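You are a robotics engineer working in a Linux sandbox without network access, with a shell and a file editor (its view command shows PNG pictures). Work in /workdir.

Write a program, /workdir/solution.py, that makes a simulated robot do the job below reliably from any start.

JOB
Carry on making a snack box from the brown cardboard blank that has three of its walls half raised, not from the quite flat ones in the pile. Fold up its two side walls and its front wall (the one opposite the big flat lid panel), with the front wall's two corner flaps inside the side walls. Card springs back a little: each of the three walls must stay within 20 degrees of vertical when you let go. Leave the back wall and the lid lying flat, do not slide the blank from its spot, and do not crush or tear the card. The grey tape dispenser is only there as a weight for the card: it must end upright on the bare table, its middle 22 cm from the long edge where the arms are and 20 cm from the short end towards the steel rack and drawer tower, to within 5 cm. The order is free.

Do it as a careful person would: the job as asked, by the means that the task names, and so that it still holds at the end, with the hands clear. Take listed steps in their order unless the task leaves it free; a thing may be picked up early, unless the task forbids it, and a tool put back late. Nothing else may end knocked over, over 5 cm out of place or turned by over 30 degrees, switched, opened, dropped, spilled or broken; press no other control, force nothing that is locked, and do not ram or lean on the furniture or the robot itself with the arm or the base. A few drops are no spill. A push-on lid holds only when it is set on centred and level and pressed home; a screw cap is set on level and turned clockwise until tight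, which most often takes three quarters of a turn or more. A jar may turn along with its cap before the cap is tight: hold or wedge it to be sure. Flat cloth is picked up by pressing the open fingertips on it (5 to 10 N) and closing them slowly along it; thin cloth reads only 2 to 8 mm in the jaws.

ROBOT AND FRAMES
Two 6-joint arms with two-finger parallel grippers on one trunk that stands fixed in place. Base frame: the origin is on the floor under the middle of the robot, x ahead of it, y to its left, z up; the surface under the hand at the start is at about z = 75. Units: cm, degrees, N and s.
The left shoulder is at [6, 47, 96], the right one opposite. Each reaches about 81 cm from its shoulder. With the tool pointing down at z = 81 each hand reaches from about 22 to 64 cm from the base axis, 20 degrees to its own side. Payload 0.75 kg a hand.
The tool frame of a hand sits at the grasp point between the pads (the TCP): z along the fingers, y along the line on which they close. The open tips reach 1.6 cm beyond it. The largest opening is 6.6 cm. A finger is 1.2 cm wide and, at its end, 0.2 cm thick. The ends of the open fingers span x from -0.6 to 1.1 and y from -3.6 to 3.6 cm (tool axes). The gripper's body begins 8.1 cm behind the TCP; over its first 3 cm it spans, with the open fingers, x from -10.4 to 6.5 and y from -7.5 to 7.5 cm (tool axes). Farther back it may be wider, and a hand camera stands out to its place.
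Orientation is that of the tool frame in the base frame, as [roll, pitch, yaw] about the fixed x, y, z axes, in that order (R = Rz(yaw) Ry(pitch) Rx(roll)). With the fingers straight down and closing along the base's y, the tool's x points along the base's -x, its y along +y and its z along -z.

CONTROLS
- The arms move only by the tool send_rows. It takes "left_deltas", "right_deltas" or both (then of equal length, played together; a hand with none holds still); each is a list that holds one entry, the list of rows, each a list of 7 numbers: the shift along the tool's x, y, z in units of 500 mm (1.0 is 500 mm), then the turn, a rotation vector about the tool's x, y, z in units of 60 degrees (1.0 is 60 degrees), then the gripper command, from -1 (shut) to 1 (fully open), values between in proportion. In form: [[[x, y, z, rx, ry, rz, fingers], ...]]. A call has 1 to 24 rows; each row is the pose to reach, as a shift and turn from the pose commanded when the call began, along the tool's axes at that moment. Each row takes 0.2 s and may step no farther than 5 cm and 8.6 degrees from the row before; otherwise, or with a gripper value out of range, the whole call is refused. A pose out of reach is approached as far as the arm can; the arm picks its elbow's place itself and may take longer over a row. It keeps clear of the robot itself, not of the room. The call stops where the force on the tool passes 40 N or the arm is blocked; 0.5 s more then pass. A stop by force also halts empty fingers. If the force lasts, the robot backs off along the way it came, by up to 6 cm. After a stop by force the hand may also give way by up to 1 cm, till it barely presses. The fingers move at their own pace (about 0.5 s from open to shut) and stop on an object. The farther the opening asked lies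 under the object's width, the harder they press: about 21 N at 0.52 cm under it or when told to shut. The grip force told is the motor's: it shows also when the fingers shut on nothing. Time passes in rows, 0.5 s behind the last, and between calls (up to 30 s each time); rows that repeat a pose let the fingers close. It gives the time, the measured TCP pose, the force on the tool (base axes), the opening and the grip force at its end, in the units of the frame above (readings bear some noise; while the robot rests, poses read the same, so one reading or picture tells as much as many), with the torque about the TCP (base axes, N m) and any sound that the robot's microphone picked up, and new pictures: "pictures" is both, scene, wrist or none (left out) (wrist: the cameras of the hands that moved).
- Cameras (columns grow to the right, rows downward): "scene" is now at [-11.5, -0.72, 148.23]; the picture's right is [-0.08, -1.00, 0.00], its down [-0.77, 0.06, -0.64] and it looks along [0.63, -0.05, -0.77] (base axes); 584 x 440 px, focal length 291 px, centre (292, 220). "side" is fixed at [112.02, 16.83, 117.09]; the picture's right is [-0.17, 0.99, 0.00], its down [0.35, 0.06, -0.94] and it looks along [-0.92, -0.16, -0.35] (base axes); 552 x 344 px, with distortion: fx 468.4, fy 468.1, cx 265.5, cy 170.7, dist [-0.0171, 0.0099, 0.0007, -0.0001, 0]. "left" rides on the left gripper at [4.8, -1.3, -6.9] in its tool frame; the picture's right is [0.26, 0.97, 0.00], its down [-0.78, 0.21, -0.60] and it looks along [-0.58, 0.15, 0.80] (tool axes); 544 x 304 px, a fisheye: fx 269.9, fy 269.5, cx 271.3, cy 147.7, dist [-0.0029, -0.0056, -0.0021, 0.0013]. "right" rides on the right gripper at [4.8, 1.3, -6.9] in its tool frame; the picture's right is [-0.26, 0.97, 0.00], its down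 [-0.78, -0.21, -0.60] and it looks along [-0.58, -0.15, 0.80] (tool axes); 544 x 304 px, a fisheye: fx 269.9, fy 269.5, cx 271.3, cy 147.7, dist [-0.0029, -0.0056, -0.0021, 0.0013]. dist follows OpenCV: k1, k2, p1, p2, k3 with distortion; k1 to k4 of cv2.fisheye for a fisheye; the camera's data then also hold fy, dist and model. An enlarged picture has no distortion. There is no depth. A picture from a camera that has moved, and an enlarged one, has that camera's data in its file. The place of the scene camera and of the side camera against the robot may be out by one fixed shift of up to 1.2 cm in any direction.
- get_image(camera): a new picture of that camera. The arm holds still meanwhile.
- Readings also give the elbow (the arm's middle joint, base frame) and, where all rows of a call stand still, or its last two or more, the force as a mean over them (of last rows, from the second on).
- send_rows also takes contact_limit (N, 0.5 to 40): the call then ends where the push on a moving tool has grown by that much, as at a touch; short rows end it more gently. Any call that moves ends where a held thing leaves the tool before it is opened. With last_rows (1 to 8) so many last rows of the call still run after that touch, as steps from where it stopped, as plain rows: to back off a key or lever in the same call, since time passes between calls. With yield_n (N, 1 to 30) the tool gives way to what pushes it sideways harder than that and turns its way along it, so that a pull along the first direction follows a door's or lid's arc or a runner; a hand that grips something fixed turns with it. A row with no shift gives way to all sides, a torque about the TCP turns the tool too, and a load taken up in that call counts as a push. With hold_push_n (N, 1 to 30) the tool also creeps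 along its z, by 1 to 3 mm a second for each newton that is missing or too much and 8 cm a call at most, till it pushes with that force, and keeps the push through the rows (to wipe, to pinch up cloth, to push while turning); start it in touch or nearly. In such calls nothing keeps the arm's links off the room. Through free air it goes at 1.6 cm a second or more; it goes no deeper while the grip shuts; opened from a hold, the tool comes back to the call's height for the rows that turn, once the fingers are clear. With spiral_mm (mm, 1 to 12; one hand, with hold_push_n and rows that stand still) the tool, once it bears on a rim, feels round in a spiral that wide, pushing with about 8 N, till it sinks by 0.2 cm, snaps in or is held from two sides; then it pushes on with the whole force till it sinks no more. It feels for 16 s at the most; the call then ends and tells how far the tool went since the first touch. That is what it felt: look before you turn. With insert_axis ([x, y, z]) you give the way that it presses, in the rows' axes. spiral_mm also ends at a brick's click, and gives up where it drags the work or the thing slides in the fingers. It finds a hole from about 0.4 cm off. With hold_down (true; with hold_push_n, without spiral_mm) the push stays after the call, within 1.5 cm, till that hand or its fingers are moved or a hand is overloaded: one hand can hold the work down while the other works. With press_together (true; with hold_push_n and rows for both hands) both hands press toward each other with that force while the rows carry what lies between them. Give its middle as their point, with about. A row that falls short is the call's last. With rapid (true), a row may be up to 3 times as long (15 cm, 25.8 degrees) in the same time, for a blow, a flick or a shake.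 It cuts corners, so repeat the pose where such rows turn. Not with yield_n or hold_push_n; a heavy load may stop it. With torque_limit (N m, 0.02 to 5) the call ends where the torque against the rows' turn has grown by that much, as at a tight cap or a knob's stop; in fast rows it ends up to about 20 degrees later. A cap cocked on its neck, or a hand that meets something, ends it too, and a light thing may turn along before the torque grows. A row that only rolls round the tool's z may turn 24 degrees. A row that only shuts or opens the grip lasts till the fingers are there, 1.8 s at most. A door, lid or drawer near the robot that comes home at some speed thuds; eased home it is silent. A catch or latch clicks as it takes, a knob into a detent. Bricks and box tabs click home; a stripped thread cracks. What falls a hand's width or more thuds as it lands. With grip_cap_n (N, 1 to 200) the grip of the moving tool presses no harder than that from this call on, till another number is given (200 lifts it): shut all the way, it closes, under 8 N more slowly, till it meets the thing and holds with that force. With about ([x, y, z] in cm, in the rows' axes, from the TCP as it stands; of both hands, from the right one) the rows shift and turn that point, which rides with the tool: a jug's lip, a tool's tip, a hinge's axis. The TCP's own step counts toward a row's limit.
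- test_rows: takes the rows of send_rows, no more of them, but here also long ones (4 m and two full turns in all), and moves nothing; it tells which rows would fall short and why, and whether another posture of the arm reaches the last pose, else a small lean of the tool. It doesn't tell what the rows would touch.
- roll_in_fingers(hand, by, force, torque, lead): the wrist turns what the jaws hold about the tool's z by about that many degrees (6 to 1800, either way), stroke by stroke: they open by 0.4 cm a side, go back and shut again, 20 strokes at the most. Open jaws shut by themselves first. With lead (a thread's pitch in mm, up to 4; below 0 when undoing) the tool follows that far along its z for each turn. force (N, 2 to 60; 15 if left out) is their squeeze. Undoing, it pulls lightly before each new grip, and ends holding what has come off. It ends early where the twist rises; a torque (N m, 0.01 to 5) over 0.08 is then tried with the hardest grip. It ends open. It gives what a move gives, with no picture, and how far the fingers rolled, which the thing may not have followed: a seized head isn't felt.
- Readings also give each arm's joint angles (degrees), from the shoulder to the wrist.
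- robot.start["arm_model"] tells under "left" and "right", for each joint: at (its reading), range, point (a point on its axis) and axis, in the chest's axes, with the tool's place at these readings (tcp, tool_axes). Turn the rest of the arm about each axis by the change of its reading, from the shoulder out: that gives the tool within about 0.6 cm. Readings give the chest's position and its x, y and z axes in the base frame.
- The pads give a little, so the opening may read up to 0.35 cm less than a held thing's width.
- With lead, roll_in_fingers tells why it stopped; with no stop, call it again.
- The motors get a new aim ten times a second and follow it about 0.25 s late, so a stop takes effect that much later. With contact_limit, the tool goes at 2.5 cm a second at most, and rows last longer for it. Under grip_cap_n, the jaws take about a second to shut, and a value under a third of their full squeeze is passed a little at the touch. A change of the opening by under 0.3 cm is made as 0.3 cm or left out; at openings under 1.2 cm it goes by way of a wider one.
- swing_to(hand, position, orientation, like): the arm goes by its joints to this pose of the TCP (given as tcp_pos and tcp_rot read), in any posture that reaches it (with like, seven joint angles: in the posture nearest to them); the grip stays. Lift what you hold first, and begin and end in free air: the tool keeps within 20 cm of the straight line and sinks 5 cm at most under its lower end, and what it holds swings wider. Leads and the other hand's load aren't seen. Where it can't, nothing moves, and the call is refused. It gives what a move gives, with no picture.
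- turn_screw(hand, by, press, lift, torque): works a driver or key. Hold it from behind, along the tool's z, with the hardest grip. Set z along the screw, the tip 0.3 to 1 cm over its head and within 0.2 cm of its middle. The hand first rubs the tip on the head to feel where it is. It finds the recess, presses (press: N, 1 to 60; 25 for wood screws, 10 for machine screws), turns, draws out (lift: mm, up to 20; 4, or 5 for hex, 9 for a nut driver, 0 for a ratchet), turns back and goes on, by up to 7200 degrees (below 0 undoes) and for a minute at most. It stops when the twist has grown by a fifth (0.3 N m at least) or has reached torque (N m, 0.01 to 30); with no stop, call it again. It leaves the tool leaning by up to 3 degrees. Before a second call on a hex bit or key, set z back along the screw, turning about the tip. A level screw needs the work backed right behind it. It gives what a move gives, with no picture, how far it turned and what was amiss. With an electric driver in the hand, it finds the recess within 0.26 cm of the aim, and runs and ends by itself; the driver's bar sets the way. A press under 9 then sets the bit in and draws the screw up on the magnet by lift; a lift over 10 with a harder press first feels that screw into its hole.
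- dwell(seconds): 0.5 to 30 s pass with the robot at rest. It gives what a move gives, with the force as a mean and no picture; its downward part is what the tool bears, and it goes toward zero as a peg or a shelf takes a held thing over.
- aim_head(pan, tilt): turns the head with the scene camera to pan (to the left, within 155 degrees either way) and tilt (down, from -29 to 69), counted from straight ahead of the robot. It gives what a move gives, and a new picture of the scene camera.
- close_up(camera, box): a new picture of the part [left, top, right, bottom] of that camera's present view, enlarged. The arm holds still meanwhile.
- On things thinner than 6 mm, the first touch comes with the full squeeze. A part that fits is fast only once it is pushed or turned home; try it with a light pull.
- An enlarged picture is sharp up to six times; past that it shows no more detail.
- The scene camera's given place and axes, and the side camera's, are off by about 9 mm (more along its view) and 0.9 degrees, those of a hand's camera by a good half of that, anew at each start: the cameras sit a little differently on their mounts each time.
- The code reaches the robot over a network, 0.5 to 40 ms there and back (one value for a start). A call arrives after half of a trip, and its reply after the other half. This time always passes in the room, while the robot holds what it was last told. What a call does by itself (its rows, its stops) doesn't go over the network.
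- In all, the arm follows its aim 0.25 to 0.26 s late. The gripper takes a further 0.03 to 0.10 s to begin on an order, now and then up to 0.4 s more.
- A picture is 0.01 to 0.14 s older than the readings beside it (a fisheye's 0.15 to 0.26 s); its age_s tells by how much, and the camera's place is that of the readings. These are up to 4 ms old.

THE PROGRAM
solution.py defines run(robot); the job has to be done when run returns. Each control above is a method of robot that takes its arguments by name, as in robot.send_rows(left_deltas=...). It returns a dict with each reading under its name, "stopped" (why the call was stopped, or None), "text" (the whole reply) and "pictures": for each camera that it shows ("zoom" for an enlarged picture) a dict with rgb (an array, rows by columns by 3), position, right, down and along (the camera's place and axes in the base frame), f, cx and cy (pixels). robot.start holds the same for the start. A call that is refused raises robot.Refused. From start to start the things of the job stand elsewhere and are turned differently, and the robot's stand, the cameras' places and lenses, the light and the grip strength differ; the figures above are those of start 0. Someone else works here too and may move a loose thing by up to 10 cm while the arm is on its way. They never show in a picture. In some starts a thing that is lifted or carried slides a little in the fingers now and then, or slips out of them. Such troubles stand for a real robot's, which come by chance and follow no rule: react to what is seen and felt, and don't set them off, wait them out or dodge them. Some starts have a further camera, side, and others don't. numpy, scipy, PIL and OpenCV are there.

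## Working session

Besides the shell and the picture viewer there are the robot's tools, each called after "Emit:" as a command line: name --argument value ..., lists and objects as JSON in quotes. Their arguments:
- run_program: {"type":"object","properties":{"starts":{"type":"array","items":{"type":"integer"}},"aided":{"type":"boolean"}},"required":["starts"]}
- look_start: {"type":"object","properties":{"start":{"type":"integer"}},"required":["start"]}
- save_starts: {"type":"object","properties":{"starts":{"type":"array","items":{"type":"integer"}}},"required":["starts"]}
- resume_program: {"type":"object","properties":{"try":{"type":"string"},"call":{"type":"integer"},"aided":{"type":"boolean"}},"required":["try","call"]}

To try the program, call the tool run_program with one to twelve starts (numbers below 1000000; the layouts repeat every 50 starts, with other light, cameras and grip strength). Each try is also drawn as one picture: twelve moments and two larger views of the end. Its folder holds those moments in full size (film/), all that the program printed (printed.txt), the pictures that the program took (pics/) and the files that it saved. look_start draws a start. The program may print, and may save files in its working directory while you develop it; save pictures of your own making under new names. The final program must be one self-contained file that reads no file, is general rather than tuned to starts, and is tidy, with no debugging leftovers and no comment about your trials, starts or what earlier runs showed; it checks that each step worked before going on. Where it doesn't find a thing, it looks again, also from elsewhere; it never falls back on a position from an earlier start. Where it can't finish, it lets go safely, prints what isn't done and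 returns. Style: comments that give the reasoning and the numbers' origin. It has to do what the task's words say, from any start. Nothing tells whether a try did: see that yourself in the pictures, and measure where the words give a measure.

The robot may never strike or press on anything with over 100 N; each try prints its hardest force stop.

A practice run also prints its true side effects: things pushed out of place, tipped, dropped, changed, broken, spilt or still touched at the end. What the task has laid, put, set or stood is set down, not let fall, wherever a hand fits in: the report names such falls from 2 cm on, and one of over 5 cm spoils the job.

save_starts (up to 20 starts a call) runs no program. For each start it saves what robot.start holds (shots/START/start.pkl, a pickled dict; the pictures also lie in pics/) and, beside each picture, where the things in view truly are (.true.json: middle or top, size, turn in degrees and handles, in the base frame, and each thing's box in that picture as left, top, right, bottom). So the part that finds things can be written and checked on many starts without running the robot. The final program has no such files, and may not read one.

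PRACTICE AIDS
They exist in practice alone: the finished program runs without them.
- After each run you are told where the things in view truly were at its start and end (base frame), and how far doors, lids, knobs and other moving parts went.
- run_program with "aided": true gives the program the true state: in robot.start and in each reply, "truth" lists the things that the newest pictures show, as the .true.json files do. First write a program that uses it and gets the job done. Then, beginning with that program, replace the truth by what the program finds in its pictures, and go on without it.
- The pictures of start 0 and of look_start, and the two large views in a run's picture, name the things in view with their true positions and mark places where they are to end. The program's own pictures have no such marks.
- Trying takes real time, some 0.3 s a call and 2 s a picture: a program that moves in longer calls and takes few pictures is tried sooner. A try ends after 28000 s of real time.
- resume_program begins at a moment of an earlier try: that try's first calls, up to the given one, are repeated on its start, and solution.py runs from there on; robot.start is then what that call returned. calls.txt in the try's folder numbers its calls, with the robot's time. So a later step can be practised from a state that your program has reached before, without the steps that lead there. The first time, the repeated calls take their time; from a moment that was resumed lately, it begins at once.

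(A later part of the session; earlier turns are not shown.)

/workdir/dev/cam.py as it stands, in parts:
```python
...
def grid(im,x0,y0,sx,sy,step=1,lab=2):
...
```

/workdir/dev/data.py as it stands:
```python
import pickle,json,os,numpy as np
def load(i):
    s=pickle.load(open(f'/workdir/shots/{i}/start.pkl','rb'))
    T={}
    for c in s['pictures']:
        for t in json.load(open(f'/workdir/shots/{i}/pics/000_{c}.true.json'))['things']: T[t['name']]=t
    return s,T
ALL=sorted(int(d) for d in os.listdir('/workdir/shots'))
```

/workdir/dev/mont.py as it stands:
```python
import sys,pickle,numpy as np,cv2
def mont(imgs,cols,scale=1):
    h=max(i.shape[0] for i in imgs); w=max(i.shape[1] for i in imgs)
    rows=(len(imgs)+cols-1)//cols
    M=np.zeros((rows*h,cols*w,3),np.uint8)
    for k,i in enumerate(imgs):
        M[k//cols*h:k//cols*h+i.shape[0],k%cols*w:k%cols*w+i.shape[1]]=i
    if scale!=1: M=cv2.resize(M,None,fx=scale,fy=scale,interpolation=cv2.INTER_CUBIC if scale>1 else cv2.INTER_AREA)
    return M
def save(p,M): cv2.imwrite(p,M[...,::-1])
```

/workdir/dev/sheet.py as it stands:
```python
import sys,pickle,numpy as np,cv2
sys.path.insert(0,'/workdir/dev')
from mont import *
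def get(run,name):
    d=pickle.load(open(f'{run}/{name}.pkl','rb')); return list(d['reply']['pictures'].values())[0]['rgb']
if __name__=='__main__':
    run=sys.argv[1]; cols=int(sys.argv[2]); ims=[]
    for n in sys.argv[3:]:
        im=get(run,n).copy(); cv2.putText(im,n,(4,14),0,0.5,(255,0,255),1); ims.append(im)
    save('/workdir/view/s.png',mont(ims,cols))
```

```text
  unload None [35.84 11.88 82.48] F 8 gap 1.87 x=[53.1, -9.5, 75.0],-179.0,0 disp=[35.2, 12.5, 78.7],93.0,3 scale=[63.9, 20.0, 75.9],-90.0,0
  off None [35.98 12.54 87.12] F 9 gap 6.59 x=[53.1, -9.5, 75.0],-179.0,0 disp=[35.4, 12.6, 78.6],93.0,0 scale=[63.9, 20.0, 75.9],-90.0,0
  moved [ 4.75 -5.11  0.  ]
pick2 l [40.04  9.64 82.3 ] err [-0.02  0.01 -0.14] [-0.4  0.2  0.1] gap 6.59 slack 14.8
  shut None [40.37  9.83 82.14] F 4 gap 2.15 x=[53.1, -9.5, 75.0],-179.0,0 disp=[39.9, 7.3, 78.8],83.0,5 scale=[63.9, 20.0, 75.9],-90.0,0
  reshut None [40.61  9.07 83.04] F 10 gap 2.15 x=[53.1, -9.5, 75.0],-179.0,0 disp=[40.1, 7.2, 78.7],83.0,1 scale=[63.9, 20.0, 75.9],-90.0,0
  reshut None [40.37  9.49 83.31] F 6 gap 2.03 x=[53.1, -9.5, 75.0],-179.0,0 disp=[39.9, 7.3, 78.6],87.0,0 scale=[63.9, 20.0, 75.9],-90.0,0
  over None [48.99 18.04 85.15] F 20 gap 1.87 x=[53.1, -9.5, 75.0],-179.0,0 disp=[49.0, 16.4, 80.2],102.0,6 scale=[63.9, 20.0, 75.9],-90.0,0
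  unload None [49.07 18.57 83.43] F 14 gap 1.91 x=[53.1, -9.5, 75.0],-179.0,0 disp=[49.1, 16.6, 78.7],101.0,1 scale=[63.9, 20.0, 75.9],-90.0,0
  put [49.2 16.  90. ] x=[53.1, -9.5, 75.0],-179.0,0 disp=[49.2, 16.6, 78.6],101.0,0 scale=[63.9, 20.0, 75.9],-90.0,0
END F=75.6 L=85.6 R=80.3 fl=103.4 fr=91.7 box=[53.1, -9.5, 75.0],-179.0,0 disp=[49.2, 16.6, 78.6],101.0,0 scale=[63.9, 20.0, 75.9],-90.0,0 e 0.9999999999999986 d 0.0

start 4: the program ran to its end; ended at 173 s after 112 calls; force stops 0; side effects: none; picture: runs/017_start4/film.png
truly, at the start (base frame, cm): left wall middle [48.0, 4.9, 77.7], turned to 54.9 degrees (shut 90.0, open 0.0); right wall middle [48.0, -14.9, 77.7], turned to 54.8 degrees (shut 90.0, open 0.0); front wall middle [40.0, -5.0, 77.9], turned to 54.9 degrees (shut 90.0, open 0.0); tape dispenser middle [54.0, -5.0, 78.7], turned 0.0 degrees; packing table's front top [38.0, 7.0, 75.0], turned -90.0 degrees; front right corner flap middle [42.4, -12.8, 79.6], turned to 90.0 degrees (shut 90.0, open 0.0); front left corner flap middle [42.4, 2.8, 79.6], turned to 90.0 degrees (shut 90.0, open 0.0); front right locking tongue middle [44.5, -15.5, 78.6], turned to -0.0 degrees (shut 25.0, open 0.0); front left locking tongue middle [44.5, 5.5, 78.6], turned to -0.0 degrees (shut 25.0, open 0.0); kitchen scale tare button middle [43.4, 19.5, 76.9], slid to -0.0 (shut 0.0, open 0.2); back left locking tongue middle [51.5, 5.5, 78.6], turned to -0.0 degrees (shut 25.0, open 0.0); back right locking tongue middle [51.5, -15.5, 78.6], turned to -0.0 degrees (shut 25.0, open 0.0); half-folded box middle [48.0, -5.0, 75.0], turned -180.0 degrees; kitchen scale middle [52.0, 25.0, 75.9], turned -90.0 degrees; back left corner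 flap middle [57.3, 5.5, 75.0], turned to 0.0 degrees (shut 90.0, open 0.0); back right corner flap middle [57.3, -15.5, 75.1], turned to 0.1 degrees (shut 90.0, open 0.0)
truly, at the end (base frame, cm): left wall middle [48.1, 3.8, 78.3], turned to 80.4 degrees (shut 90.0, open 0.0); right wall middle [48.0, -13.3, 78.3], turned to 79.5 degrees (shut 90.0, open 0.0); front wall middle [41.2, -4.7, 78.4], turned to 76.8 degrees (shut 90.0, open 0.0); tape dispenser middle [40.2, 20.7, 78.6], turned 91.0 degrees; packing table's front top [38.0, 7.0, 75.0], turned -90.0 degrees; kitchen scale tare button middle [46.9, 19.4, 76.9], slid to -0.0 (shut 0.0, open 0.2); front right locking tongue middle [44.5, -13.5, 79.4], turned to -0.0 degrees (shut 25.0, open 0.0); front right corner flap middle [44.0, -12.6, 79.1], turned to 90.0 degrees (shut 90.0, open 0.0); kitchen scale middle [54.8, 25.8, 75.9], turned -84.0 degrees; back right locking tongue middle [51.5, -13.6, 79.4], turned to -0.0 degrees (shut 25.0, open 0.0); front left locking tongue middle [44.6, 4.0, 79.4], turned to -0.0 degrees (shut 25.0, open 0.0); front left corner flap middle [44.1, 3.0, 79.1], turned to 91.4 degrees (shut 90.0, open 0.0); back right corner flap middle [57.3, -15.3, 75.1], turned to 0.1 degrees (shut 90.0, open 0.0)
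truly, parts that move: left wall turns from 90 (shut) to 0 (open) degrees: 54.9 at the start, 54.8 to 90.5 on the way, 80.4 at the end; right wall turns from 90 (shut) to 0 (open) degrees: 54.8 at the start, 54.8 to 89.8 on the way, 79.5 at the end; front wall turns from 90 (shut) to 0 (open) degrees: 54.9 at the start, 54.9 to 87.1 on the way, 76.8 at the end; front right corner flap turns from 90 (shut) to 0 (open) degrees: 90 at the start, 90 to 90 on the way, 90 at the end; front left corner flap turns from 90 (shut) to 0 (open) degrees: 90 at the start, 90 to 91.5 on the way, 91.4 at the end; front right locking tongue turns from 25 (shut) to 0 (open) degrees: -0 at the start, -0 to -0 on the way, -0 at the end; front left locking tongue turns from 25 (shut) to 0 (open) degrees: -0 at the start, -0 to -0 on the way, -0 at the end; kitchen scale tare button slides from 0 (shut) to 2 (open) mm: -0 at the start, -0 to -0 on the way, -0 at the end
ht r [ 47.61 -14.26  81.34] err [ 0.01  0.03 -0.03] [ 0.3  0.1 -0. ] gap 0.0 slack 15.2
  pushed F=78.7 L=54.8 R=89.8 fl=90.0 fr=90.0 box=[48.0, -5.0, 75.0],-180.0,0 disp=[54.0, -5.0, 78.7],0.0,0 scale=[52.0, 25.0, 75.9],-90.0,0
  free F=78.7 L=54.8 R=81.1 fl=90.0 fr=90.0 box=[48.0, -5.0, 75.0],-180.0,0 disp=[54.0, -5.0, 78.7],0.0,0 scale=[52.0, 25.0, 75.9],-90.0,0
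left l [47.7   4.29 81.34] err [-0.05 -0.11  0.02] [0.2 0.  0. ] gap 0.0 slack 8.7
  pushed F=78.5 L=90.5 R=81.0 fl=90.3 fr=90.0 box=[48.0, -5.0, 75.0],-180.0,0 disp=[54.0, -5.0, 78.7],0.0,0 scale=[52.0, 25.0, 75.9],-90.0,0
  free F=78.4 L=82.1 R=80.9 fl=91.5 fr=90.0 box=[48.0, -5.0, 75.0],-180.0,0 disp=[54.0, -5.0, 78.7],0.0,0 scale=[52.0, 25.0, 75.9],-90.0,0
need 7.700000000000002 180.0
scale l [43.95 21.2  77.32] err [-0.43 -0.46  0.02] [ 0.   0.7 -0.1] gap 0.0 slack 18.9
need 4.451948801706189 [2.8 0.8 6. ]
  moved [0. 0. 0.]
pick1 r [53.59 -5.   81.52] err [-0.15  0.21 -0.01] [ 0.1 -0.4 -0.1] gap 6.59 slack 8.2
  shut None [53.53 -4.85 81.46] F 9 gap 1.87 =[48.0, -4.7, 75.0],180.0,0 disp=[54.1, -4.5, 78.7],0.0,0 scale=[54.8, 25.8, 75.9],-84.0,0
  swing None [32.1  18.97 90.49] F 11 gap 1.87 =[48.0, -4.7, 75.0],180.0,0 disp=[31.9, 19.6, 87.4],92.0,2 scale=[54.8, 25.8, 75.9],-84.0,0
  unload None [30.34 15.65 81.61] F 12 gap 1.87 =[48.0, -4.7, 75.0],180.0,0 disp=[30.0, 16.4, 78.6],92.0,0 scale=[54.8, 25.8, 75.9],-84.0,0
  off None [30.37 16.53 86.51] F 8 gap 6.59 =[48.0, -4.7, 75.0],180.0,0 disp=[30.0, 16.3, 78.6],92.0,0 scale=[54.8, 25.8, 75.9],-84.0,0
  moved [0. 0. 0.]
pick2 l [29.93 18.45 82.3 ] err [-0.1  -0.05 -0.07] [-0.1  0.2 -0.2] gap 6.59 slack 28.1
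  shut None [29.64 18.43 82.1 ] F 6 gap 3.89 =[48.0, -4.7, 75.0],180.0,0 disp=[30.4, 16.4, 78.6],91.0,1 scale=[54.8, 25.8, 75.9],-84.0,0
  reshut None [30.44 18.69 82.65] F 8 gap 1.89 =[48.0, -4.7, 75.0],180.0,0 disp=[30.3, 16.4, 78.6],91.0,1 scale=[54.8, 25.8, 75.9],-84.0,0
  over None [40.74 22.78 84.34] F 17 gap 1.89 =[48.0, -4.7, 75.0],180.0,0 disp=[40.5, 20.6, 80.3],87.0,2 scale=[54.8, 25.8, 75.9],-84.0,0
  unload None [40.61 22.21 83.81] F 16 gap 1.89 =[48.0, -4.7, 75.0],180.0,0 disp=[40.4, 20.2, 79.6],88.0,7 scale=[54.8, 25.8, 75.9],-84.0,0
  put [40.57 20.53 90.  ] =[48.0, -4.7, 75.0],180.0,0 disp=[40.2, 20.7, 78.6],91.0,0 scale=[54.8, 25.8, 75.9],-84.0,0
END F=76.8 L=80.4 R=79.5 fl=91.4 fr=90.0 box=[48.0, -4.7, 75.0],180.0,0 disp=[40.2, 20.7, 78.6],91.0,0 scale=[54.8, 25.8, 75.9],-84.0,0 e 4.809365862564417 d 2.9120439557122046

start 12: the program ran to its end; ended at 146 s after 97 calls; force stops 0; side effects: none; picture: runs/017_start12/film.png
truly, at the start (base frame, cm): left wall middle [48.0, 4.9, 77.7], turned to 54.9 degrees (shut 90.0, open 0.0); right wall middle [48.0, -14.9, 77.7], turned to 54.9 degrees (shut 90.0, open 0.0); front wall middle [40.0, -5.0, 77.9], turned to 55.0 degrees (shut 90.0, open 0.0); tape dispenser middle [54.0, -5.0, 78.7], turned 0.0 degrees; packing table's front top [38.0, 7.0, 75.0], turned -90.0 degrees; front left corner flap middle [42.4, 2.8, 79.6], turned to 90.0 degrees (shut 90.0, open 0.0); front left locking tongue middle [44.5, 5.5, 78.6], turned to -0.0 degrees (shut 25.0, open 0.0); front right corner flap middle [42.4, -12.8, 79.6], turned to 90.0 degrees (shut 90.0, open 0.0); front right locking tongue middle [44.5, -15.5, 78.6], turned to -0.0 degrees (shut 25.0, open 0.0); back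 left locking tongue middle [51.5, 5.5, 78.6], turned to -0.0 degrees (shut 25.0, open 0.0); back right locking tongue middle [51.5, -15.5, 78.6], turned to -0.0 degrees (shut 25.0, open 0.0); kitchen scale tare button middle [49.2, 19.5, 76.9], slid to -0.0 (shut 0.0, open 0.2); half-folded box middle [48.0, -5.0, 75.0], turned 180.0 degrees; back left corner flap middle [57.3, 5.5, 75.1], turned to 0.1 degrees (shut 90.0, open 0.0); back right corner flap middle [57.3, -15.5, 75.1], turned to 0.1 degrees (shut 90.0, open 0.0); kitchen scale middle [57.8, 25.0, 75.9], turned -90.0 degrees
truly, at the end (base frame, cm): left wall middle [48.0, 3.6, 78.3], turned to 78.8 degrees (shut 90.0, open 0.0); right wall middle [47.9, -13.7, 78.3], turned to 79.2 degrees (shut 90.0, open 0.0); front wall middle [41.4, -5.1, 78.5], turned to 81.0 degrees (shut 90.0, open 0.0); tape dispenser middle [43.6, 21.5, 78.6], turned 94.0 degrees; packing table's front top [38.0, 7.0, 75.0], turned -90.0 degrees; kitchen scale tare button middle [49.2, 19.5, 76.9], slid to -0.0 (shut 0.0, open 0.2); front right locking tongue middle [44.4, -13.9, 79.4], turned to -0.0 degrees (shut 25.0, open 0.0); front right corner flap middle [44.3, -12.9, 79.0], turned to 90.0 degrees (shut 90.0, open 0.0); kitchen scale middle [57.8, 25.0, 75.9], turned -90.0 degrees; back right locking tongue middle [51.4, -13.9, 79.4], turned to -0.0 degrees (shut 25.0, open 0.0); front left locking tongue middle [44.5, 3.8, 79.4], turned to -0.0 degrees (shut 25.0, open 0.0); front left corner flap middle [44.4, 2.8, 79.0], turned to 90.0 degrees (shut 90.0, open 0.0); back right corner flap middle [57.3, -15.6, 75.1], turned to 0.0 degrees (shut 90.0, open 0.0)
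truly, parts that move: left wall turns from 90 (shut) to 0 (open) degrees: 54.9 at the start, 54.9 to 87.8 on the way, 78.8 at the end; right wall turns from 90 (shut) to 0 (open) degrees: 54.9 at the start, 54.9 to 88.2 on the way, 79.2 at the end; front wall turns from 90 (shut) to 0 (open) degrees: 55 at the start, 55 to 90.1 on the way, 81 at the end; front left corner flap turns from 90 (shut) to 0 (open) degrees: 90 at the start, 90 to 90 on the way, 90 at the end; front left locking tongue turns from 25 (shut) to 0 (open) degrees: -0 at the start, -0 to -0 on the way, -0 at the end; front right corner flap turns from 90 (shut) to 0 (open) degrees: 90 at the start, 90 to 90 on the way, 90 at the end; front right locking tongue turns from 25 (shut) to 0 (open) degrees: -0 at the start, -0 to -0 on the way, -0 at the end; back left locking tongue turns from 25 (shut) to 0 (open) degrees: -0 at the start, -0 to -0 on the way, -0 at the end
k 13.7
  pushed F=90.1 L=54.9 R=54.9 fl=90.0 fr=90.0 box=[48.0, -5.0, 75.0],180.0,0 disp=[54.0, -5.0, 78.7],0.0,0 scale=[57.8, 25.0, 75.9],-90.0,0
  free F=82.0 L=54.9 R=54.9 fl=90.0 fr=90.0 box=[48.0, -5.0, 75.0],180.0,0 disp=[54.0, -5.0, 78.7],0.0,0 scale=[57.8, 25.0, 75.9],-90.0,0
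right r [ 47.61 -14.26  81.34] err [-0.02  0.06 -0.09] [-0.1 -0.4  0. ] gap 0.0 slack 15.2
  pushed F=81.9 L=54.9 R=88.2 fl=90.0 fr=90.0 box=[48.0, -5.0, 75.0],180.0,0 disp=[54.0, -5.0, 78.7],0.0,0 scale=[57.8, 25.0, 75.9],-90.0,0
  free F=81.8 L=54.9 R=79.7 fl=90.0 fr=90.0 box=[48.0, -5.0, 75.0],180.0,0 disp=[54.0, -5.0, 78.7],0.0,0 scale=[57.8, 25.0, 75.9],-90.0,0
left l [47.7   4.29 81.34] err [ 0.03 -0.01 -0.02] [ 0.1 -0.   0. ] gap 0.0 slack 8.7
  pushed F=81.7 L=87.8 R=79.5 fl=90.0 fr=90.0 box=[48.0, -5.0, 75.0],180.0,0 disp=[54.0, -5.0, 78.7],0.0,0 scale=[57.8, 25.0, 75.9],-90.0,0
  free F=81.7 L=79.2 R=79.5 fl=90.0 fr=90.0 box=[48.0, -5.0, 75.0],180.0,0 disp=[54.0, -5.0, 78.7],0.0,0 scale=[57.8, 25.0, 75.9],-90.0,0
need 1.900000000000004 180.0
  moved [0. 0. 0.]
pick1 r [53.59 -5.   81.52] err [0.2  0.16 0.25] [ 0.3 -0.  -0.1] gap 6.6 slack 8.2
  shut None [53.79 -4.57 81.94] F 7 gap 1.89 =[48.0, -5.1, 75.0],180.0,0 disp=[54.0, -5.3, 78.8],-1.0,1 scale=[57.8, 25.0, 75.9],-90.0,0
  swing None [32.48 19.19 91.27] F 8 gap 1.87 =[48.0, -5.1, 75.0],180.0,0 disp=[32.4, 18.4, 88.1],92.0,3 scale=[57.8, 25.0, 75.9],-90.0,0
  unload None [30.44 15.72 81.61] F 10 gap 1.87 =[48.0, -5.1, 75.0],180.0,0 disp=[30.3, 15.3, 78.7],92.0,3 scale=[57.8, 25.0, 75.9],-90.0,0
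  off None [30.77 16.69 86.42] F 9 gap 6.58 =[48.0, -5.1, 75.0],180.0,0 disp=[30.1, 15.3, 78.6],92.0,0 scale=[57.8, 25.0, 75.9],-90.0,0
  moved [0. 0. 0.]
pick2 l [30.03 17.45 82.3 ] err [-0.3   0.06 -0.13] [ 0.2  0.4 -0. ] gap 6.6 slack 27.3
  shut None [29.78 17.49 82.18] F 8 gap 1.91 =[48.0, -5.1, 75.0],180.0,0 disp=[30.1, 15.3, 78.6],93.0,0 scale=[57.8, 25.0, 75.9],-90.0,0
  over None [43.27 22.99 84.02] F 18 gap 1.87 =[48.0, -5.1, 75.0],180.0,0 disp=[43.6, 21.2, 80.2],93.0,9 scale=[57.8, 25.0, 75.9],-90.0,0
  unload None [43.13 23.69 82.21] F 8 gap 1.87 =[48.0, -5.1, 75.0],180.0,0 disp=[43.6, 21.5, 78.6],94.0,0 scale=[57.8, 25.0, 75.9],-90.0,0
  put [43.1 21.  90. ] =[48.0, -5.1, 75.0],180.0,0 disp=[43.6, 21.5, 78.6],94.0,0 scale=[57.8, 25.0, 75.9],-90.0,0
END F=81.0 L=78.8 R=79.2 fl=90.0 fr=90.0 box=[48.0, -5.1, 75.0],180.0,0 disp=[43.6, 21.5, 78.6],94.0,0 scale=[57.8, 25.0, 75.9],-90.0,0 e 1.4866068747318493 d 0.0

start 30: the program ran to its end; ended at 143 s after 94 calls; force stops 0; side effects: none; picture: runs/017_start30/film.png
truly, at the start (base frame, cm): left wall middle [48.0, -0.1, 77.7], turned to 54.9 degrees (shut 90.0, open 0.0); right wall middle [48.0, -19.9, 77.7], turned to 54.9 degrees (shut 90.0, open 0.0); front wall middle [40.0, -10.0, 77.9], turned to 55.0 degrees (shut 90.0, open 0.0); tape dispenser middle [54.0, -10.0, 78.7], turned 0.0 degrees; packing table's front top [38.0, 2.0, 75.0], turned -90.0 degrees; front right corner flap middle [42.4, -17.8, 79.6], turned to 90.0 degrees (shut 90.0, open 0.0); front right locking tongue middle [44.5, -20.5, 78.6], turned to -0.0 degrees (shut 25.0, open 0.0); front left corner flap middle [42.4, -2.2, 79.6], turned to 90.0 degrees (shut 90.0, open 0.0); front left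 locking tongue middle [44.5, 0.5, 78.6], turned to -0.0 degrees (shut 25.0, open 0.0); back right locking tongue middle [51.5, -20.5, 78.6], turned to -0.0 degrees (shut 25.0, open 0.0); back left locking tongue middle [51.5, 0.5, 78.6], turned to -0.0 degrees (shut 25.0, open 0.0); kitchen scale tare button middle [49.2, 14.5, 76.9], slid to -0.0 (shut 0.0, open 0.2); half-folded box middle [48.0, -10.0, 75.0], turned 180.0 degrees; back right corner flap middle [57.3, -20.5, 75.1], turned to 0.1 degrees (shut 90.0, open 0.0); back left corner flap middle [57.3, 0.5, 75.1], turned to 0.1 degrees (shut 90.0, open 0.0); back wall middle [57.5, -10.0, 75.0], turned to 0.0 degrees (shut 90.0, open 0.0)
truly, at the end (base frame, cm): left wall middle [48.0, -0.9, 78.3], turned to 77.2 degrees (shut 90.0, open 0.0); right wall middle [48.0, -18.2, 78.3], turned to 78.6 degrees (shut 90.0, open 0.0); front wall middle [40.9, -9.6, 78.3], turned to 70.5 degrees (shut 90.0, open 0.0); tape dispenser middle [43.2, 16.2, 78.6], turned 92.0 degrees; packing table's front top [38.0, 2.0, 75.0], turned -90.0 degrees; front right locking tongue middle [44.6, -18.5, 79.4], turned to -0.0 degrees (shut 25.0, open 0.0); front right corner flap middle [43.6, -17.5, 79.3], turned to 89.9 degrees (shut 90.0, open 0.0); back right locking tongue middle [51.6, -18.4, 79.4], turned to -0.0 degrees (shut 25.0, open 0.0); kitchen scale tare button middle [49.2, 14.5, 76.9], slid to -0.0 (shut 0.0, open 0.2); kitchen scale middle [57.8, 20.0, 75.9], turned -90.0 degrees; back right corner flap middle [57.4, -20.0, 75.1], turned to 0.6 degrees (shut 90.0, open 0.0); half-folded box middle [48.0, -9.6, 75.0], turned -180.0 degrees; front left corner flap middle [43.6, -1.8, 79.3], turned to 90.1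 degrees (shut 90.0, open 0.0)
truly, parts that move: left wall turns from 90 (shut) to 0 (open) degrees: 54.9 at the start, 54.9 to 87.6 on the way, 77.2 at the end; right wall turns from 90 (shut) to 0 (open) degrees: 54.9 at the start, 54.9 to 89 on the way, 78.6 at the end; front wall turns from 90 (shut) to 0 (open) degrees: 55 at the start, 55 to 82.4 on the way, 70.5 at the end; front right corner flap turns from 90 (shut) to 0 (open) degrees: 90 at the start, 89.9 to 90 on the way, 89.9 at the end; front right locking tongue turns from 25 (shut) to 0 (open) degrees: -0 at the start, -0 to -0 on the way, -0 at the end; front left corner flap turns from 90 (shut) to 0 (open) degrees: 90 at the start, 90 to 90.1 on the way, 90.1 at the end; front left locking tongue turns from 25 (shut) to 0 (open) degrees: -0 at the start, -0 to -0 on the way, -0 at the end; back right locking tongue turns from 25 (shut) to 0 (open) degrees: -0 at the start, -0 to -0 on the way, -0 at the end
4.9 fl=90.0 fr=90.0 box=[48.0, -10.0, 75.0],180.0,0 disp=[54.0, -10.0, 78.7],0.0,0 scale=[57.8, 20.0, 75.9],-90.0,0
  free F=73.8 L=54.9 R=54.9 fl=90.0 fr=90.0 box=[48.0, -10.0, 75.0],180.0,0 disp=[54.0, -10.0, 78.7],0.0,0 scale=[57.8, 20.0, 75.9],-90.0,0
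right r [ 47.61 -19.26  81.34] err [ 0.    0.01 -0.01] [ 0.1 -0.5 -0.2] gap 0.0 slack 17.8
  pushed F=73.7 L=54.9 R=89.0 fl=90.0 fr=90.0 box=[48.0, -10.0, 75.0],180.0,0 disp=[54.0, -10.0, 78.7],0.0,0 scale=[57.8, 20.0, 75.9],-90.0,0
  free F=73.6 L=54.9 R=80.3 fl=90.0 fr=90.0 box=[48.0, -10.0, 75.0],180.0,0 disp=[54.0, -10.0, 78.7],0.0,0 scale=[57.8, 20.0, 75.9],-90.0,0
left l [47.66 -0.62 81.23] err [ 0.1  -0.11 -0.03] [ 0.  -0.1 -0.1] gap 0.0 slack 6.8
  pushed F=73.5 L=87.6 R=80.1 fl=90.0 fr=90.0 box=[48.0, -10.0, 75.0],180.0,0 disp=[54.0, -10.0, 78.7],0.0,0 scale=[57.8, 20.0, 75.9],-90.0,0
  free F=73.4 L=78.7 R=80.1 fl=90.0 fr=90.0 box=[48.0, -10.0, 75.0],180.0,0 disp=[54.0, -10.0, 78.7],0.0,0 scale=[57.8, 20.0, 75.9],-90.0,0
need 1.900000000000004 180.0
  moved [0. 0. 0.]
pick1 r [ 53.98 -10.    81.91] err [-0.11  0.03 -0.01] [-0.1 -0.1  0.2] gap 6.6 slack 8.5
  shut None [ 53.92 -10.19  81.71] F 11 gap 1.88 =[48.0, -9.6, 75.0],-180.0,0 disp=[54.1, -9.2, 78.7],2.0,0 scale=[57.8, 20.0, 75.9],-90.0,0
  swing None [32.27 12.65 90.87] F 14 gap 1.88 =[48.0, -9.6, 75.0],-180.0,0 disp=[32.2, 14.1, 87.7],92.0,4 scale=[57.8, 20.0, 75.9],-90.0,0
  unload None [30.7   9.97 82.27] F 11 gap 1.88 =[48.0, -9.6, 75.0],-180.0,0 disp=[30.9, 10.9, 79.0],91.0,4 scale=[57.8, 20.0, 75.9],-90.0,0
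  off None [30.73 10.03 87.05] F 10 gap 6.6 =[48.0, -9.6, 75.0],-180.0,0 disp=[31.1, 10.9, 78.6],92.0,0 scale=[57.8, 20.0, 75.9],-90.0,0
  moved [0. 0. 0.]
pick2 l [31.03 13.05 82.3 ] err [-0.23  0.06  0.11] [-0.2  0.1  0.1] gap 6.56 slack 23.5
  shut None [30.85 13.16 82.36] F 6 gap 1.88 =[48.0, -9.6, 75.0],-180.0,0 disp=[31.0, 11.0, 78.6],92.0,1 scale=[57.8, 20.0, 75.9],-90.0,0
  over None [43.33 18.09 83.99] F 16 gap 1.88 =[48.0, -9.6, 75.0],-180.0,0 disp=[43.5, 16.0, 80.1],91.0,3 scale=[57.8, 20.0, 75.9],-90.0,0
  unload None [43.08 18.41 82.33] F 10 gap 1.88 =[48.0, -9.6, 75.0],-180.0,0 disp=[43.2, 16.2, 78.6],92.0,0 scale=[57.8, 20.0, 75.9],-90.0,0
  put [43.1 16.  90. ] =[48.0, -9.6, 75.0],-180.0,0 disp=[43.2, 16.2, 78.6],92.0,0 scale=[57.8, 20.0, 75.9],-90.0,0
END F=70.5 L=77.2 R=78.6 fl=90.1 fr=89.9 box=[48.0, -9.6, 75.0],-180.0,0 disp=[43.2, 16.2, 78.6],92.0,0 scale=[57.8, 20.0, 75.9],-90.0,0 e 1.8110770276274804 d 0.0

start 41: the program ran to its end; ended at 166 s after 107 calls; force stops 0; side effects: none; picture: runs/017_start41/film.png
truly, at the start (base frame, cm): left wall middle [48.0, -0.1, 77.7], turned to 55.0 degrees (shut 90.0, open 0.0); right wall middle [48.0, -19.9, 77.7], turned to 54.7 degrees (shut 90.0, open 0.0); front wall middle [40.0, -10.0, 77.9], turned to 55.0 degrees (shut 90.0, open 0.0); tape dispenser middle [54.0, -10.0, 78.7], turned 0.0 degrees; packing table's front top [38.0, 2.0, 75.0], turned -90.0 degrees; front right corner flap middle [42.4, -17.8, 79.6], turned to 90.0 degrees (shut 90.0, open 0.0); front right locking tongue middle [44.5, -20.6, 78.6], turned to -0.0 degrees (shut 25.0, open 0.0); front left corner flap middle [42.4, -2.2, 79.6], turned to 90.0 degrees (shut 90.0, open 0.0); front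 left locking tongue middle [44.5, 0.5, 78.7], turned to -0.0 degrees (shut 25.0, open 0.0); kitchen scale tare button middle [44.6, 14.5, 76.9], slid to -0.0 (shut 0.0, open 0.2); back right locking tongue middle [51.5, -20.6, 78.6], turned to -0.0 degrees (shut 25.0, open 0.0); back left locking tongue middle [51.5, 0.5, 78.7], turned to -0.0 degrees (shut 25.0, open 0.0); half-folded box middle [48.0, -10.0, 75.0], turned 180.0 degrees; kitchen scale middle [53.2, 20.0, 75.9], turned -90.0 degrees; back right corner flap middle [57.3, -20.5, 75.1], turned to 0.4 degrees (shut 90.0, open 0.0); back left corner flap middle [57.3, 0.5, 75.1], turned to 0.3 degrees (shut 90.0, open 0.0)
truly, at the end (base frame, cm): left wall middle [48.0, -1.4, 78.2], turned to 75.8 degrees (shut 90.0, open 0.0); right wall middle [48.0, -18.8, 78.3], turned to 78.9 degrees (shut 90.0, open 0.0); front wall middle [41.4, -10.2, 78.4], turned to 79.5 degrees (shut 90.0, open 0.0); tape dispenser middle [41.1, 15.9, 78.6], turned 93.0 degrees; packing table's front top [38.0, 2.0, 75.0], turned -90.0 degrees; front right locking tongue middle [44.5, -19.0, 79.4], turned to -0.0 degrees (shut 25.0, open 0.0); front right corner flap middle [44.3, -18.0, 79.0], turned to 90.0 degrees (shut 90.0, open 0.0); back right locking tongue middle [51.5, -19.0, 79.4], turned to -0.0 degrees (shut 25.0, open 0.0); kitchen scale tare button middle [47.1, 14.2, 76.9], slid to -0.0 (shut 0.0, open 0.2); kitchen scale middle [55.2, 20.5, 75.9], turned -85.0 degrees; back right corner flap middle [57.3, -20.6, 75.1], turned to 0.2 degrees (shut 90.0, open 0.0); half-folded box middle [48.0, -10.2, 75.0], turned -180.0 degrees; front left corner flap middle [44.2, -2.3, 79.0], turned to 90.0 degrees (shut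 90.0, open 0.0)
truly, parts that move: left wall turns from 90 (shut) to 0 (open) degrees: 55 at the start, 54.9 to 85.8 on the way, 75.8 at the end; right wall turns from 90 (shut) to 0 (open) degrees: 54.7 at the start, 54.6 to 88.7 on the way, 78.9 at the end; front wall turns from 90 (shut) to 0 (open) degrees: 55 at the start, 55 to 89.5 on the way, 79.5 at the end; front right corner flap turns from 90 (shut) to 0 (open) degrees: 90 at the start, 90 to 90 on the way, 90 at the end; front right locking tongue turns from 25 (shut) to 0 (open) degrees: -0 at the start, -0 to -0 on the way, -0 at the end; front left corner flap turns from 90 (shut) to 0 (open) degrees: 90 at the start, 90 to 90 on the way, 90 at the end; front left locking tongue turns from 25 (shut) to 0 (open) degrees: -0 at the start, -0 to -0 on the way, -0 at the end; kitchen scale tare button slides from 0 (shut) to 2 (open) mm: -0 at the start, -0 to -0 on the way, -0 at the end
R=54.6 fl=90.0 fr=90.0 box=[48.0, -10.0, 75.0],180.0,0 disp=[54.0, -10.0, 78.7],0.0,0 scale=[53.2, 20.0, 75.9],-90.0,0
right r [ 47.61 -19.26  81.34] err [ 0.04 -0.05 -0.03] [ 0.1 -0.2  0.3] gap 0.0 slack 17.8
  pushed F=81.4 L=54.9 R=88.7 fl=90.0 fr=90.0 box=[48.0, -10.0, 75.0],180.0,0 disp=[54.0, -10.0, 78.7],0.0,0 scale=[53.2, 20.0, 75.9],-90.0,0
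  free F=81.3 L=54.9 R=80.1 fl=90.0 fr=90.0 box=[48.0, -10.0, 75.0],180.0,0 disp=[54.0, -10.0, 78.7],0.0,0 scale=[53.2, 20.0, 75.9],-90.0,0
left l [47.66 -0.62 81.23] err [0.17 0.07 0.13] [0.2 0.  0.2] gap 0.0 slack 6.8
  pushed F=81.2 L=85.8 R=79.9 fl=90.0 fr=90.0 box=[48.0, -10.0, 75.0],180.0,0 disp=[54.0, -10.0, 78.7],0.0,0 scale=[53.2, 20.0, 75.9],-90.0,0
  free F=81.2 L=76.9 R=79.9 fl=90.0 fr=90.0 box=[48.0, -10.0, 75.0],180.0,0 disp=[54.0, -10.0, 78.7],0.0,0 scale=[53.2, 20.0, 75.9],-90.0,0
need 6.499999999999998 180.0
scale l [44.55 16.2  77.32] err [-0.46 -0.54  0.07] [-0.4  0.6  0.1] gap 0.0 slack 15.1
need 4.14661323709973 [2.  0.5 5. ]
  moved [0. 0. 0.]
pick1 r [ 53.98 -10.    81.91] err [-0.05 -0.19 -0.04] [ 0.2 -0.  -0.2] gap 6.55 slack 8.5
  shut None [ 53.81 -10.07  81.79] F 9 gap 1.92 =[48.0, -10.2, 75.0],-180.0,0 disp=[54.0, -10.3, 78.7],0.0,0 scale=[55.2, 20.5, 75.9],-85.0,0
  swing None [32.37 12.47 90.52] F 27 gap 1.87 =[48.0, -10.2, 75.0],-180.0,0 disp=[32.4, 12.5, 87.6],93.0,1 scale=[55.2, 20.5, 75.9],-85.0,0
  unload None [30.56  9.61 81.58] F 4 gap 1.87 =[48.0, -10.2, 75.0],-180.0,0 disp=[30.6, 9.7, 78.6],93.0,0 scale=[55.2, 20.5, 75.9],-85.0,0
  off None [30.9  10.18 87.38] F 15 gap 6.6 =[48.0, -10.2, 75.0],-180.0,0 disp=[30.6, 9.8, 78.6],93.0,0 scale=[55.2, 20.5, 75.9],-85.0,0
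  moved [0. 0. 0.]
pick2 l [30.49 11.94 82.3 ] err [-0.07  0.16  0.09] [0.1 0.1 0.1] gap 6.6 slack 23.1
  shut None [30.32 12.12 82.32] F 12 gap 1.92 =[48.0, -10.2, 75.0],-180.0,0 disp=[30.6, 9.8, 78.6],93.0,0 scale=[55.2, 20.5, 75.9],-85.0,0
  over None [41.03 17.56 84.07] F 18 gap 1.9 =[48.0, -10.2, 75.0],-180.0,0 disp=[41.3, 15.4, 80.2],93.0,2 scale=[55.2, 20.5, 75.9],-85.0,0
  unload None [40.76 18.16 82.41] F 11 gap 1.9 =[48.0, -10.2, 75.0],-180.0,0 disp=[41.1, 15.9, 78.6],93.0,0 scale=[55.2, 20.5, 75.9],-85.0,0
  put [40.87 15.64 90.  ] =[48.0, -10.2, 75.0],-180.0,0 disp=[41.1, 15.9, 78.6],93.0,0 scale=[55.2, 20.5, 75.9],-85.0,0
END F=79.5 L=75.8 R=78.9 fl=90.0 fr=90.0 box=[48.0, -10.2, 75.0],-180.0,0 disp=[41.1, 15.9, 78.6],93.0,0 scale=[55.2, 20.5, 75.9],-85.0,0 e 3.9012818406262304 d 2.0615528128088303
```

```bash
cd /workdir
python3 dev/sheet.py runs/017_start2 3 look_front look_right look_left look_scale pick1_top pick1_far pick1_near pick1_at pick2_top pick2_far pick2_near pick2_at pick2_held put2_over put2_after
```

```text
(no output)
```

View /workdir/view/s.png

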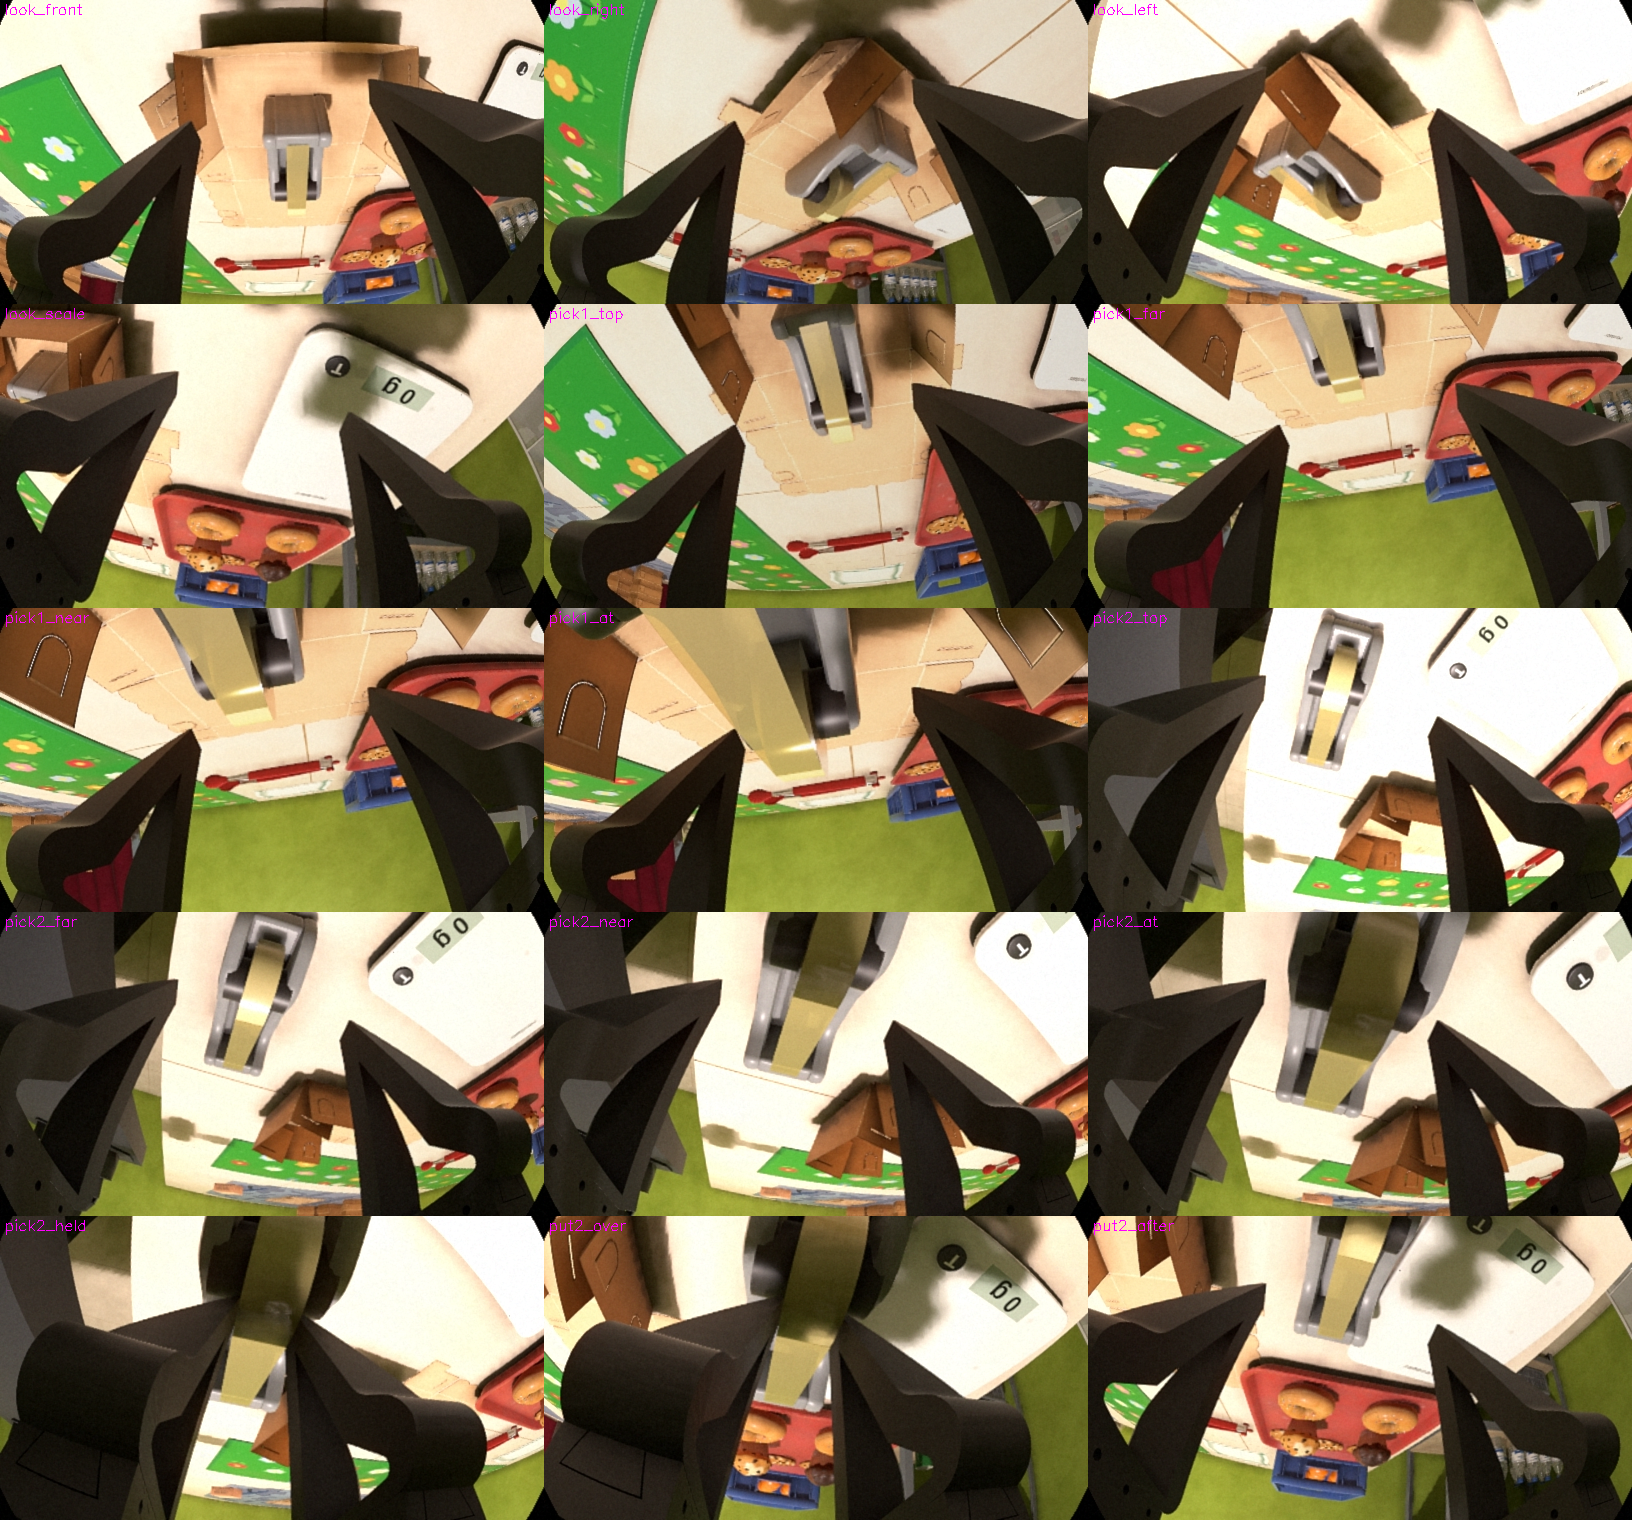

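```bash
cd /workdir; cat > /tmp/a.py <<'E'
import sys; sys.path.insert(0,'dev')
from data import *; from cam import *; from mont import *
# mean finger pictures, re-projected to a common fisheye
out=[]
for side in('left','right'):
    acc=[]
    for i in ALL:
        s,T=load(i); p=s['pictures'][side]
        acc.append((p['f'],p['fy'],p['cx'],p['cy']))
    print(side,np.mean(acc,0),np.std(acc,0),p.keys())
    s,T=load(4); p=s['pictures'][side]
    R=Rot.from_euler('xyz',s[side+'_tcp_rot'],degrees=True).as_matrix()
    print(R.T@(np.array(p['position'])-s[side+'_tcp_pos']), np.array([p['right'],p['down'],p['along']])@R, s[side+'_finger_gap'])
    im=cv2.resize(p['rgb'],None,fx=3,fy=3,interpolation=cv2.INTER_CUBIC)
    im=(255*(im/255.)**0.55).astype(np.uint8)
    out.append(grid(im,0,0,1/3,1/3,50,50)[150:])
save('view/s.png',mont(out,1))
E
python3 /tmp/a.py
```

```text
left [269.9 269.5 271.3 147.7] [0. 0. 0. 0.] dict_keys(['position', 'right', 'down', 'along', 'f', 'cx', 'cy', 'fy', 'dist', 'model', 'age_s', 'rgb'])
[ 4.72 -1.25 -6.87] [[ 0.26  0.97  0.  ]
 [-0.78  0.21 -0.6 ]
 [-0.58  0.15  0.8 ]] 6.59
right [269.9 269.5 271.3 147.7] [0. 0. 0. 0.] dict_keys(['position', 'right', 'down', 'along', 'f', 'cx', 'cy', 'fy', 'dist', 'model', 'age_s', 'rgb'])
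[ 4.78  1.29 -6.94] [[-0.26  0.97  0.  ]
 [-0.77 -0.2  -0.6 ]
 [-0.58 -0.15  0.8 ]] 6.59
```

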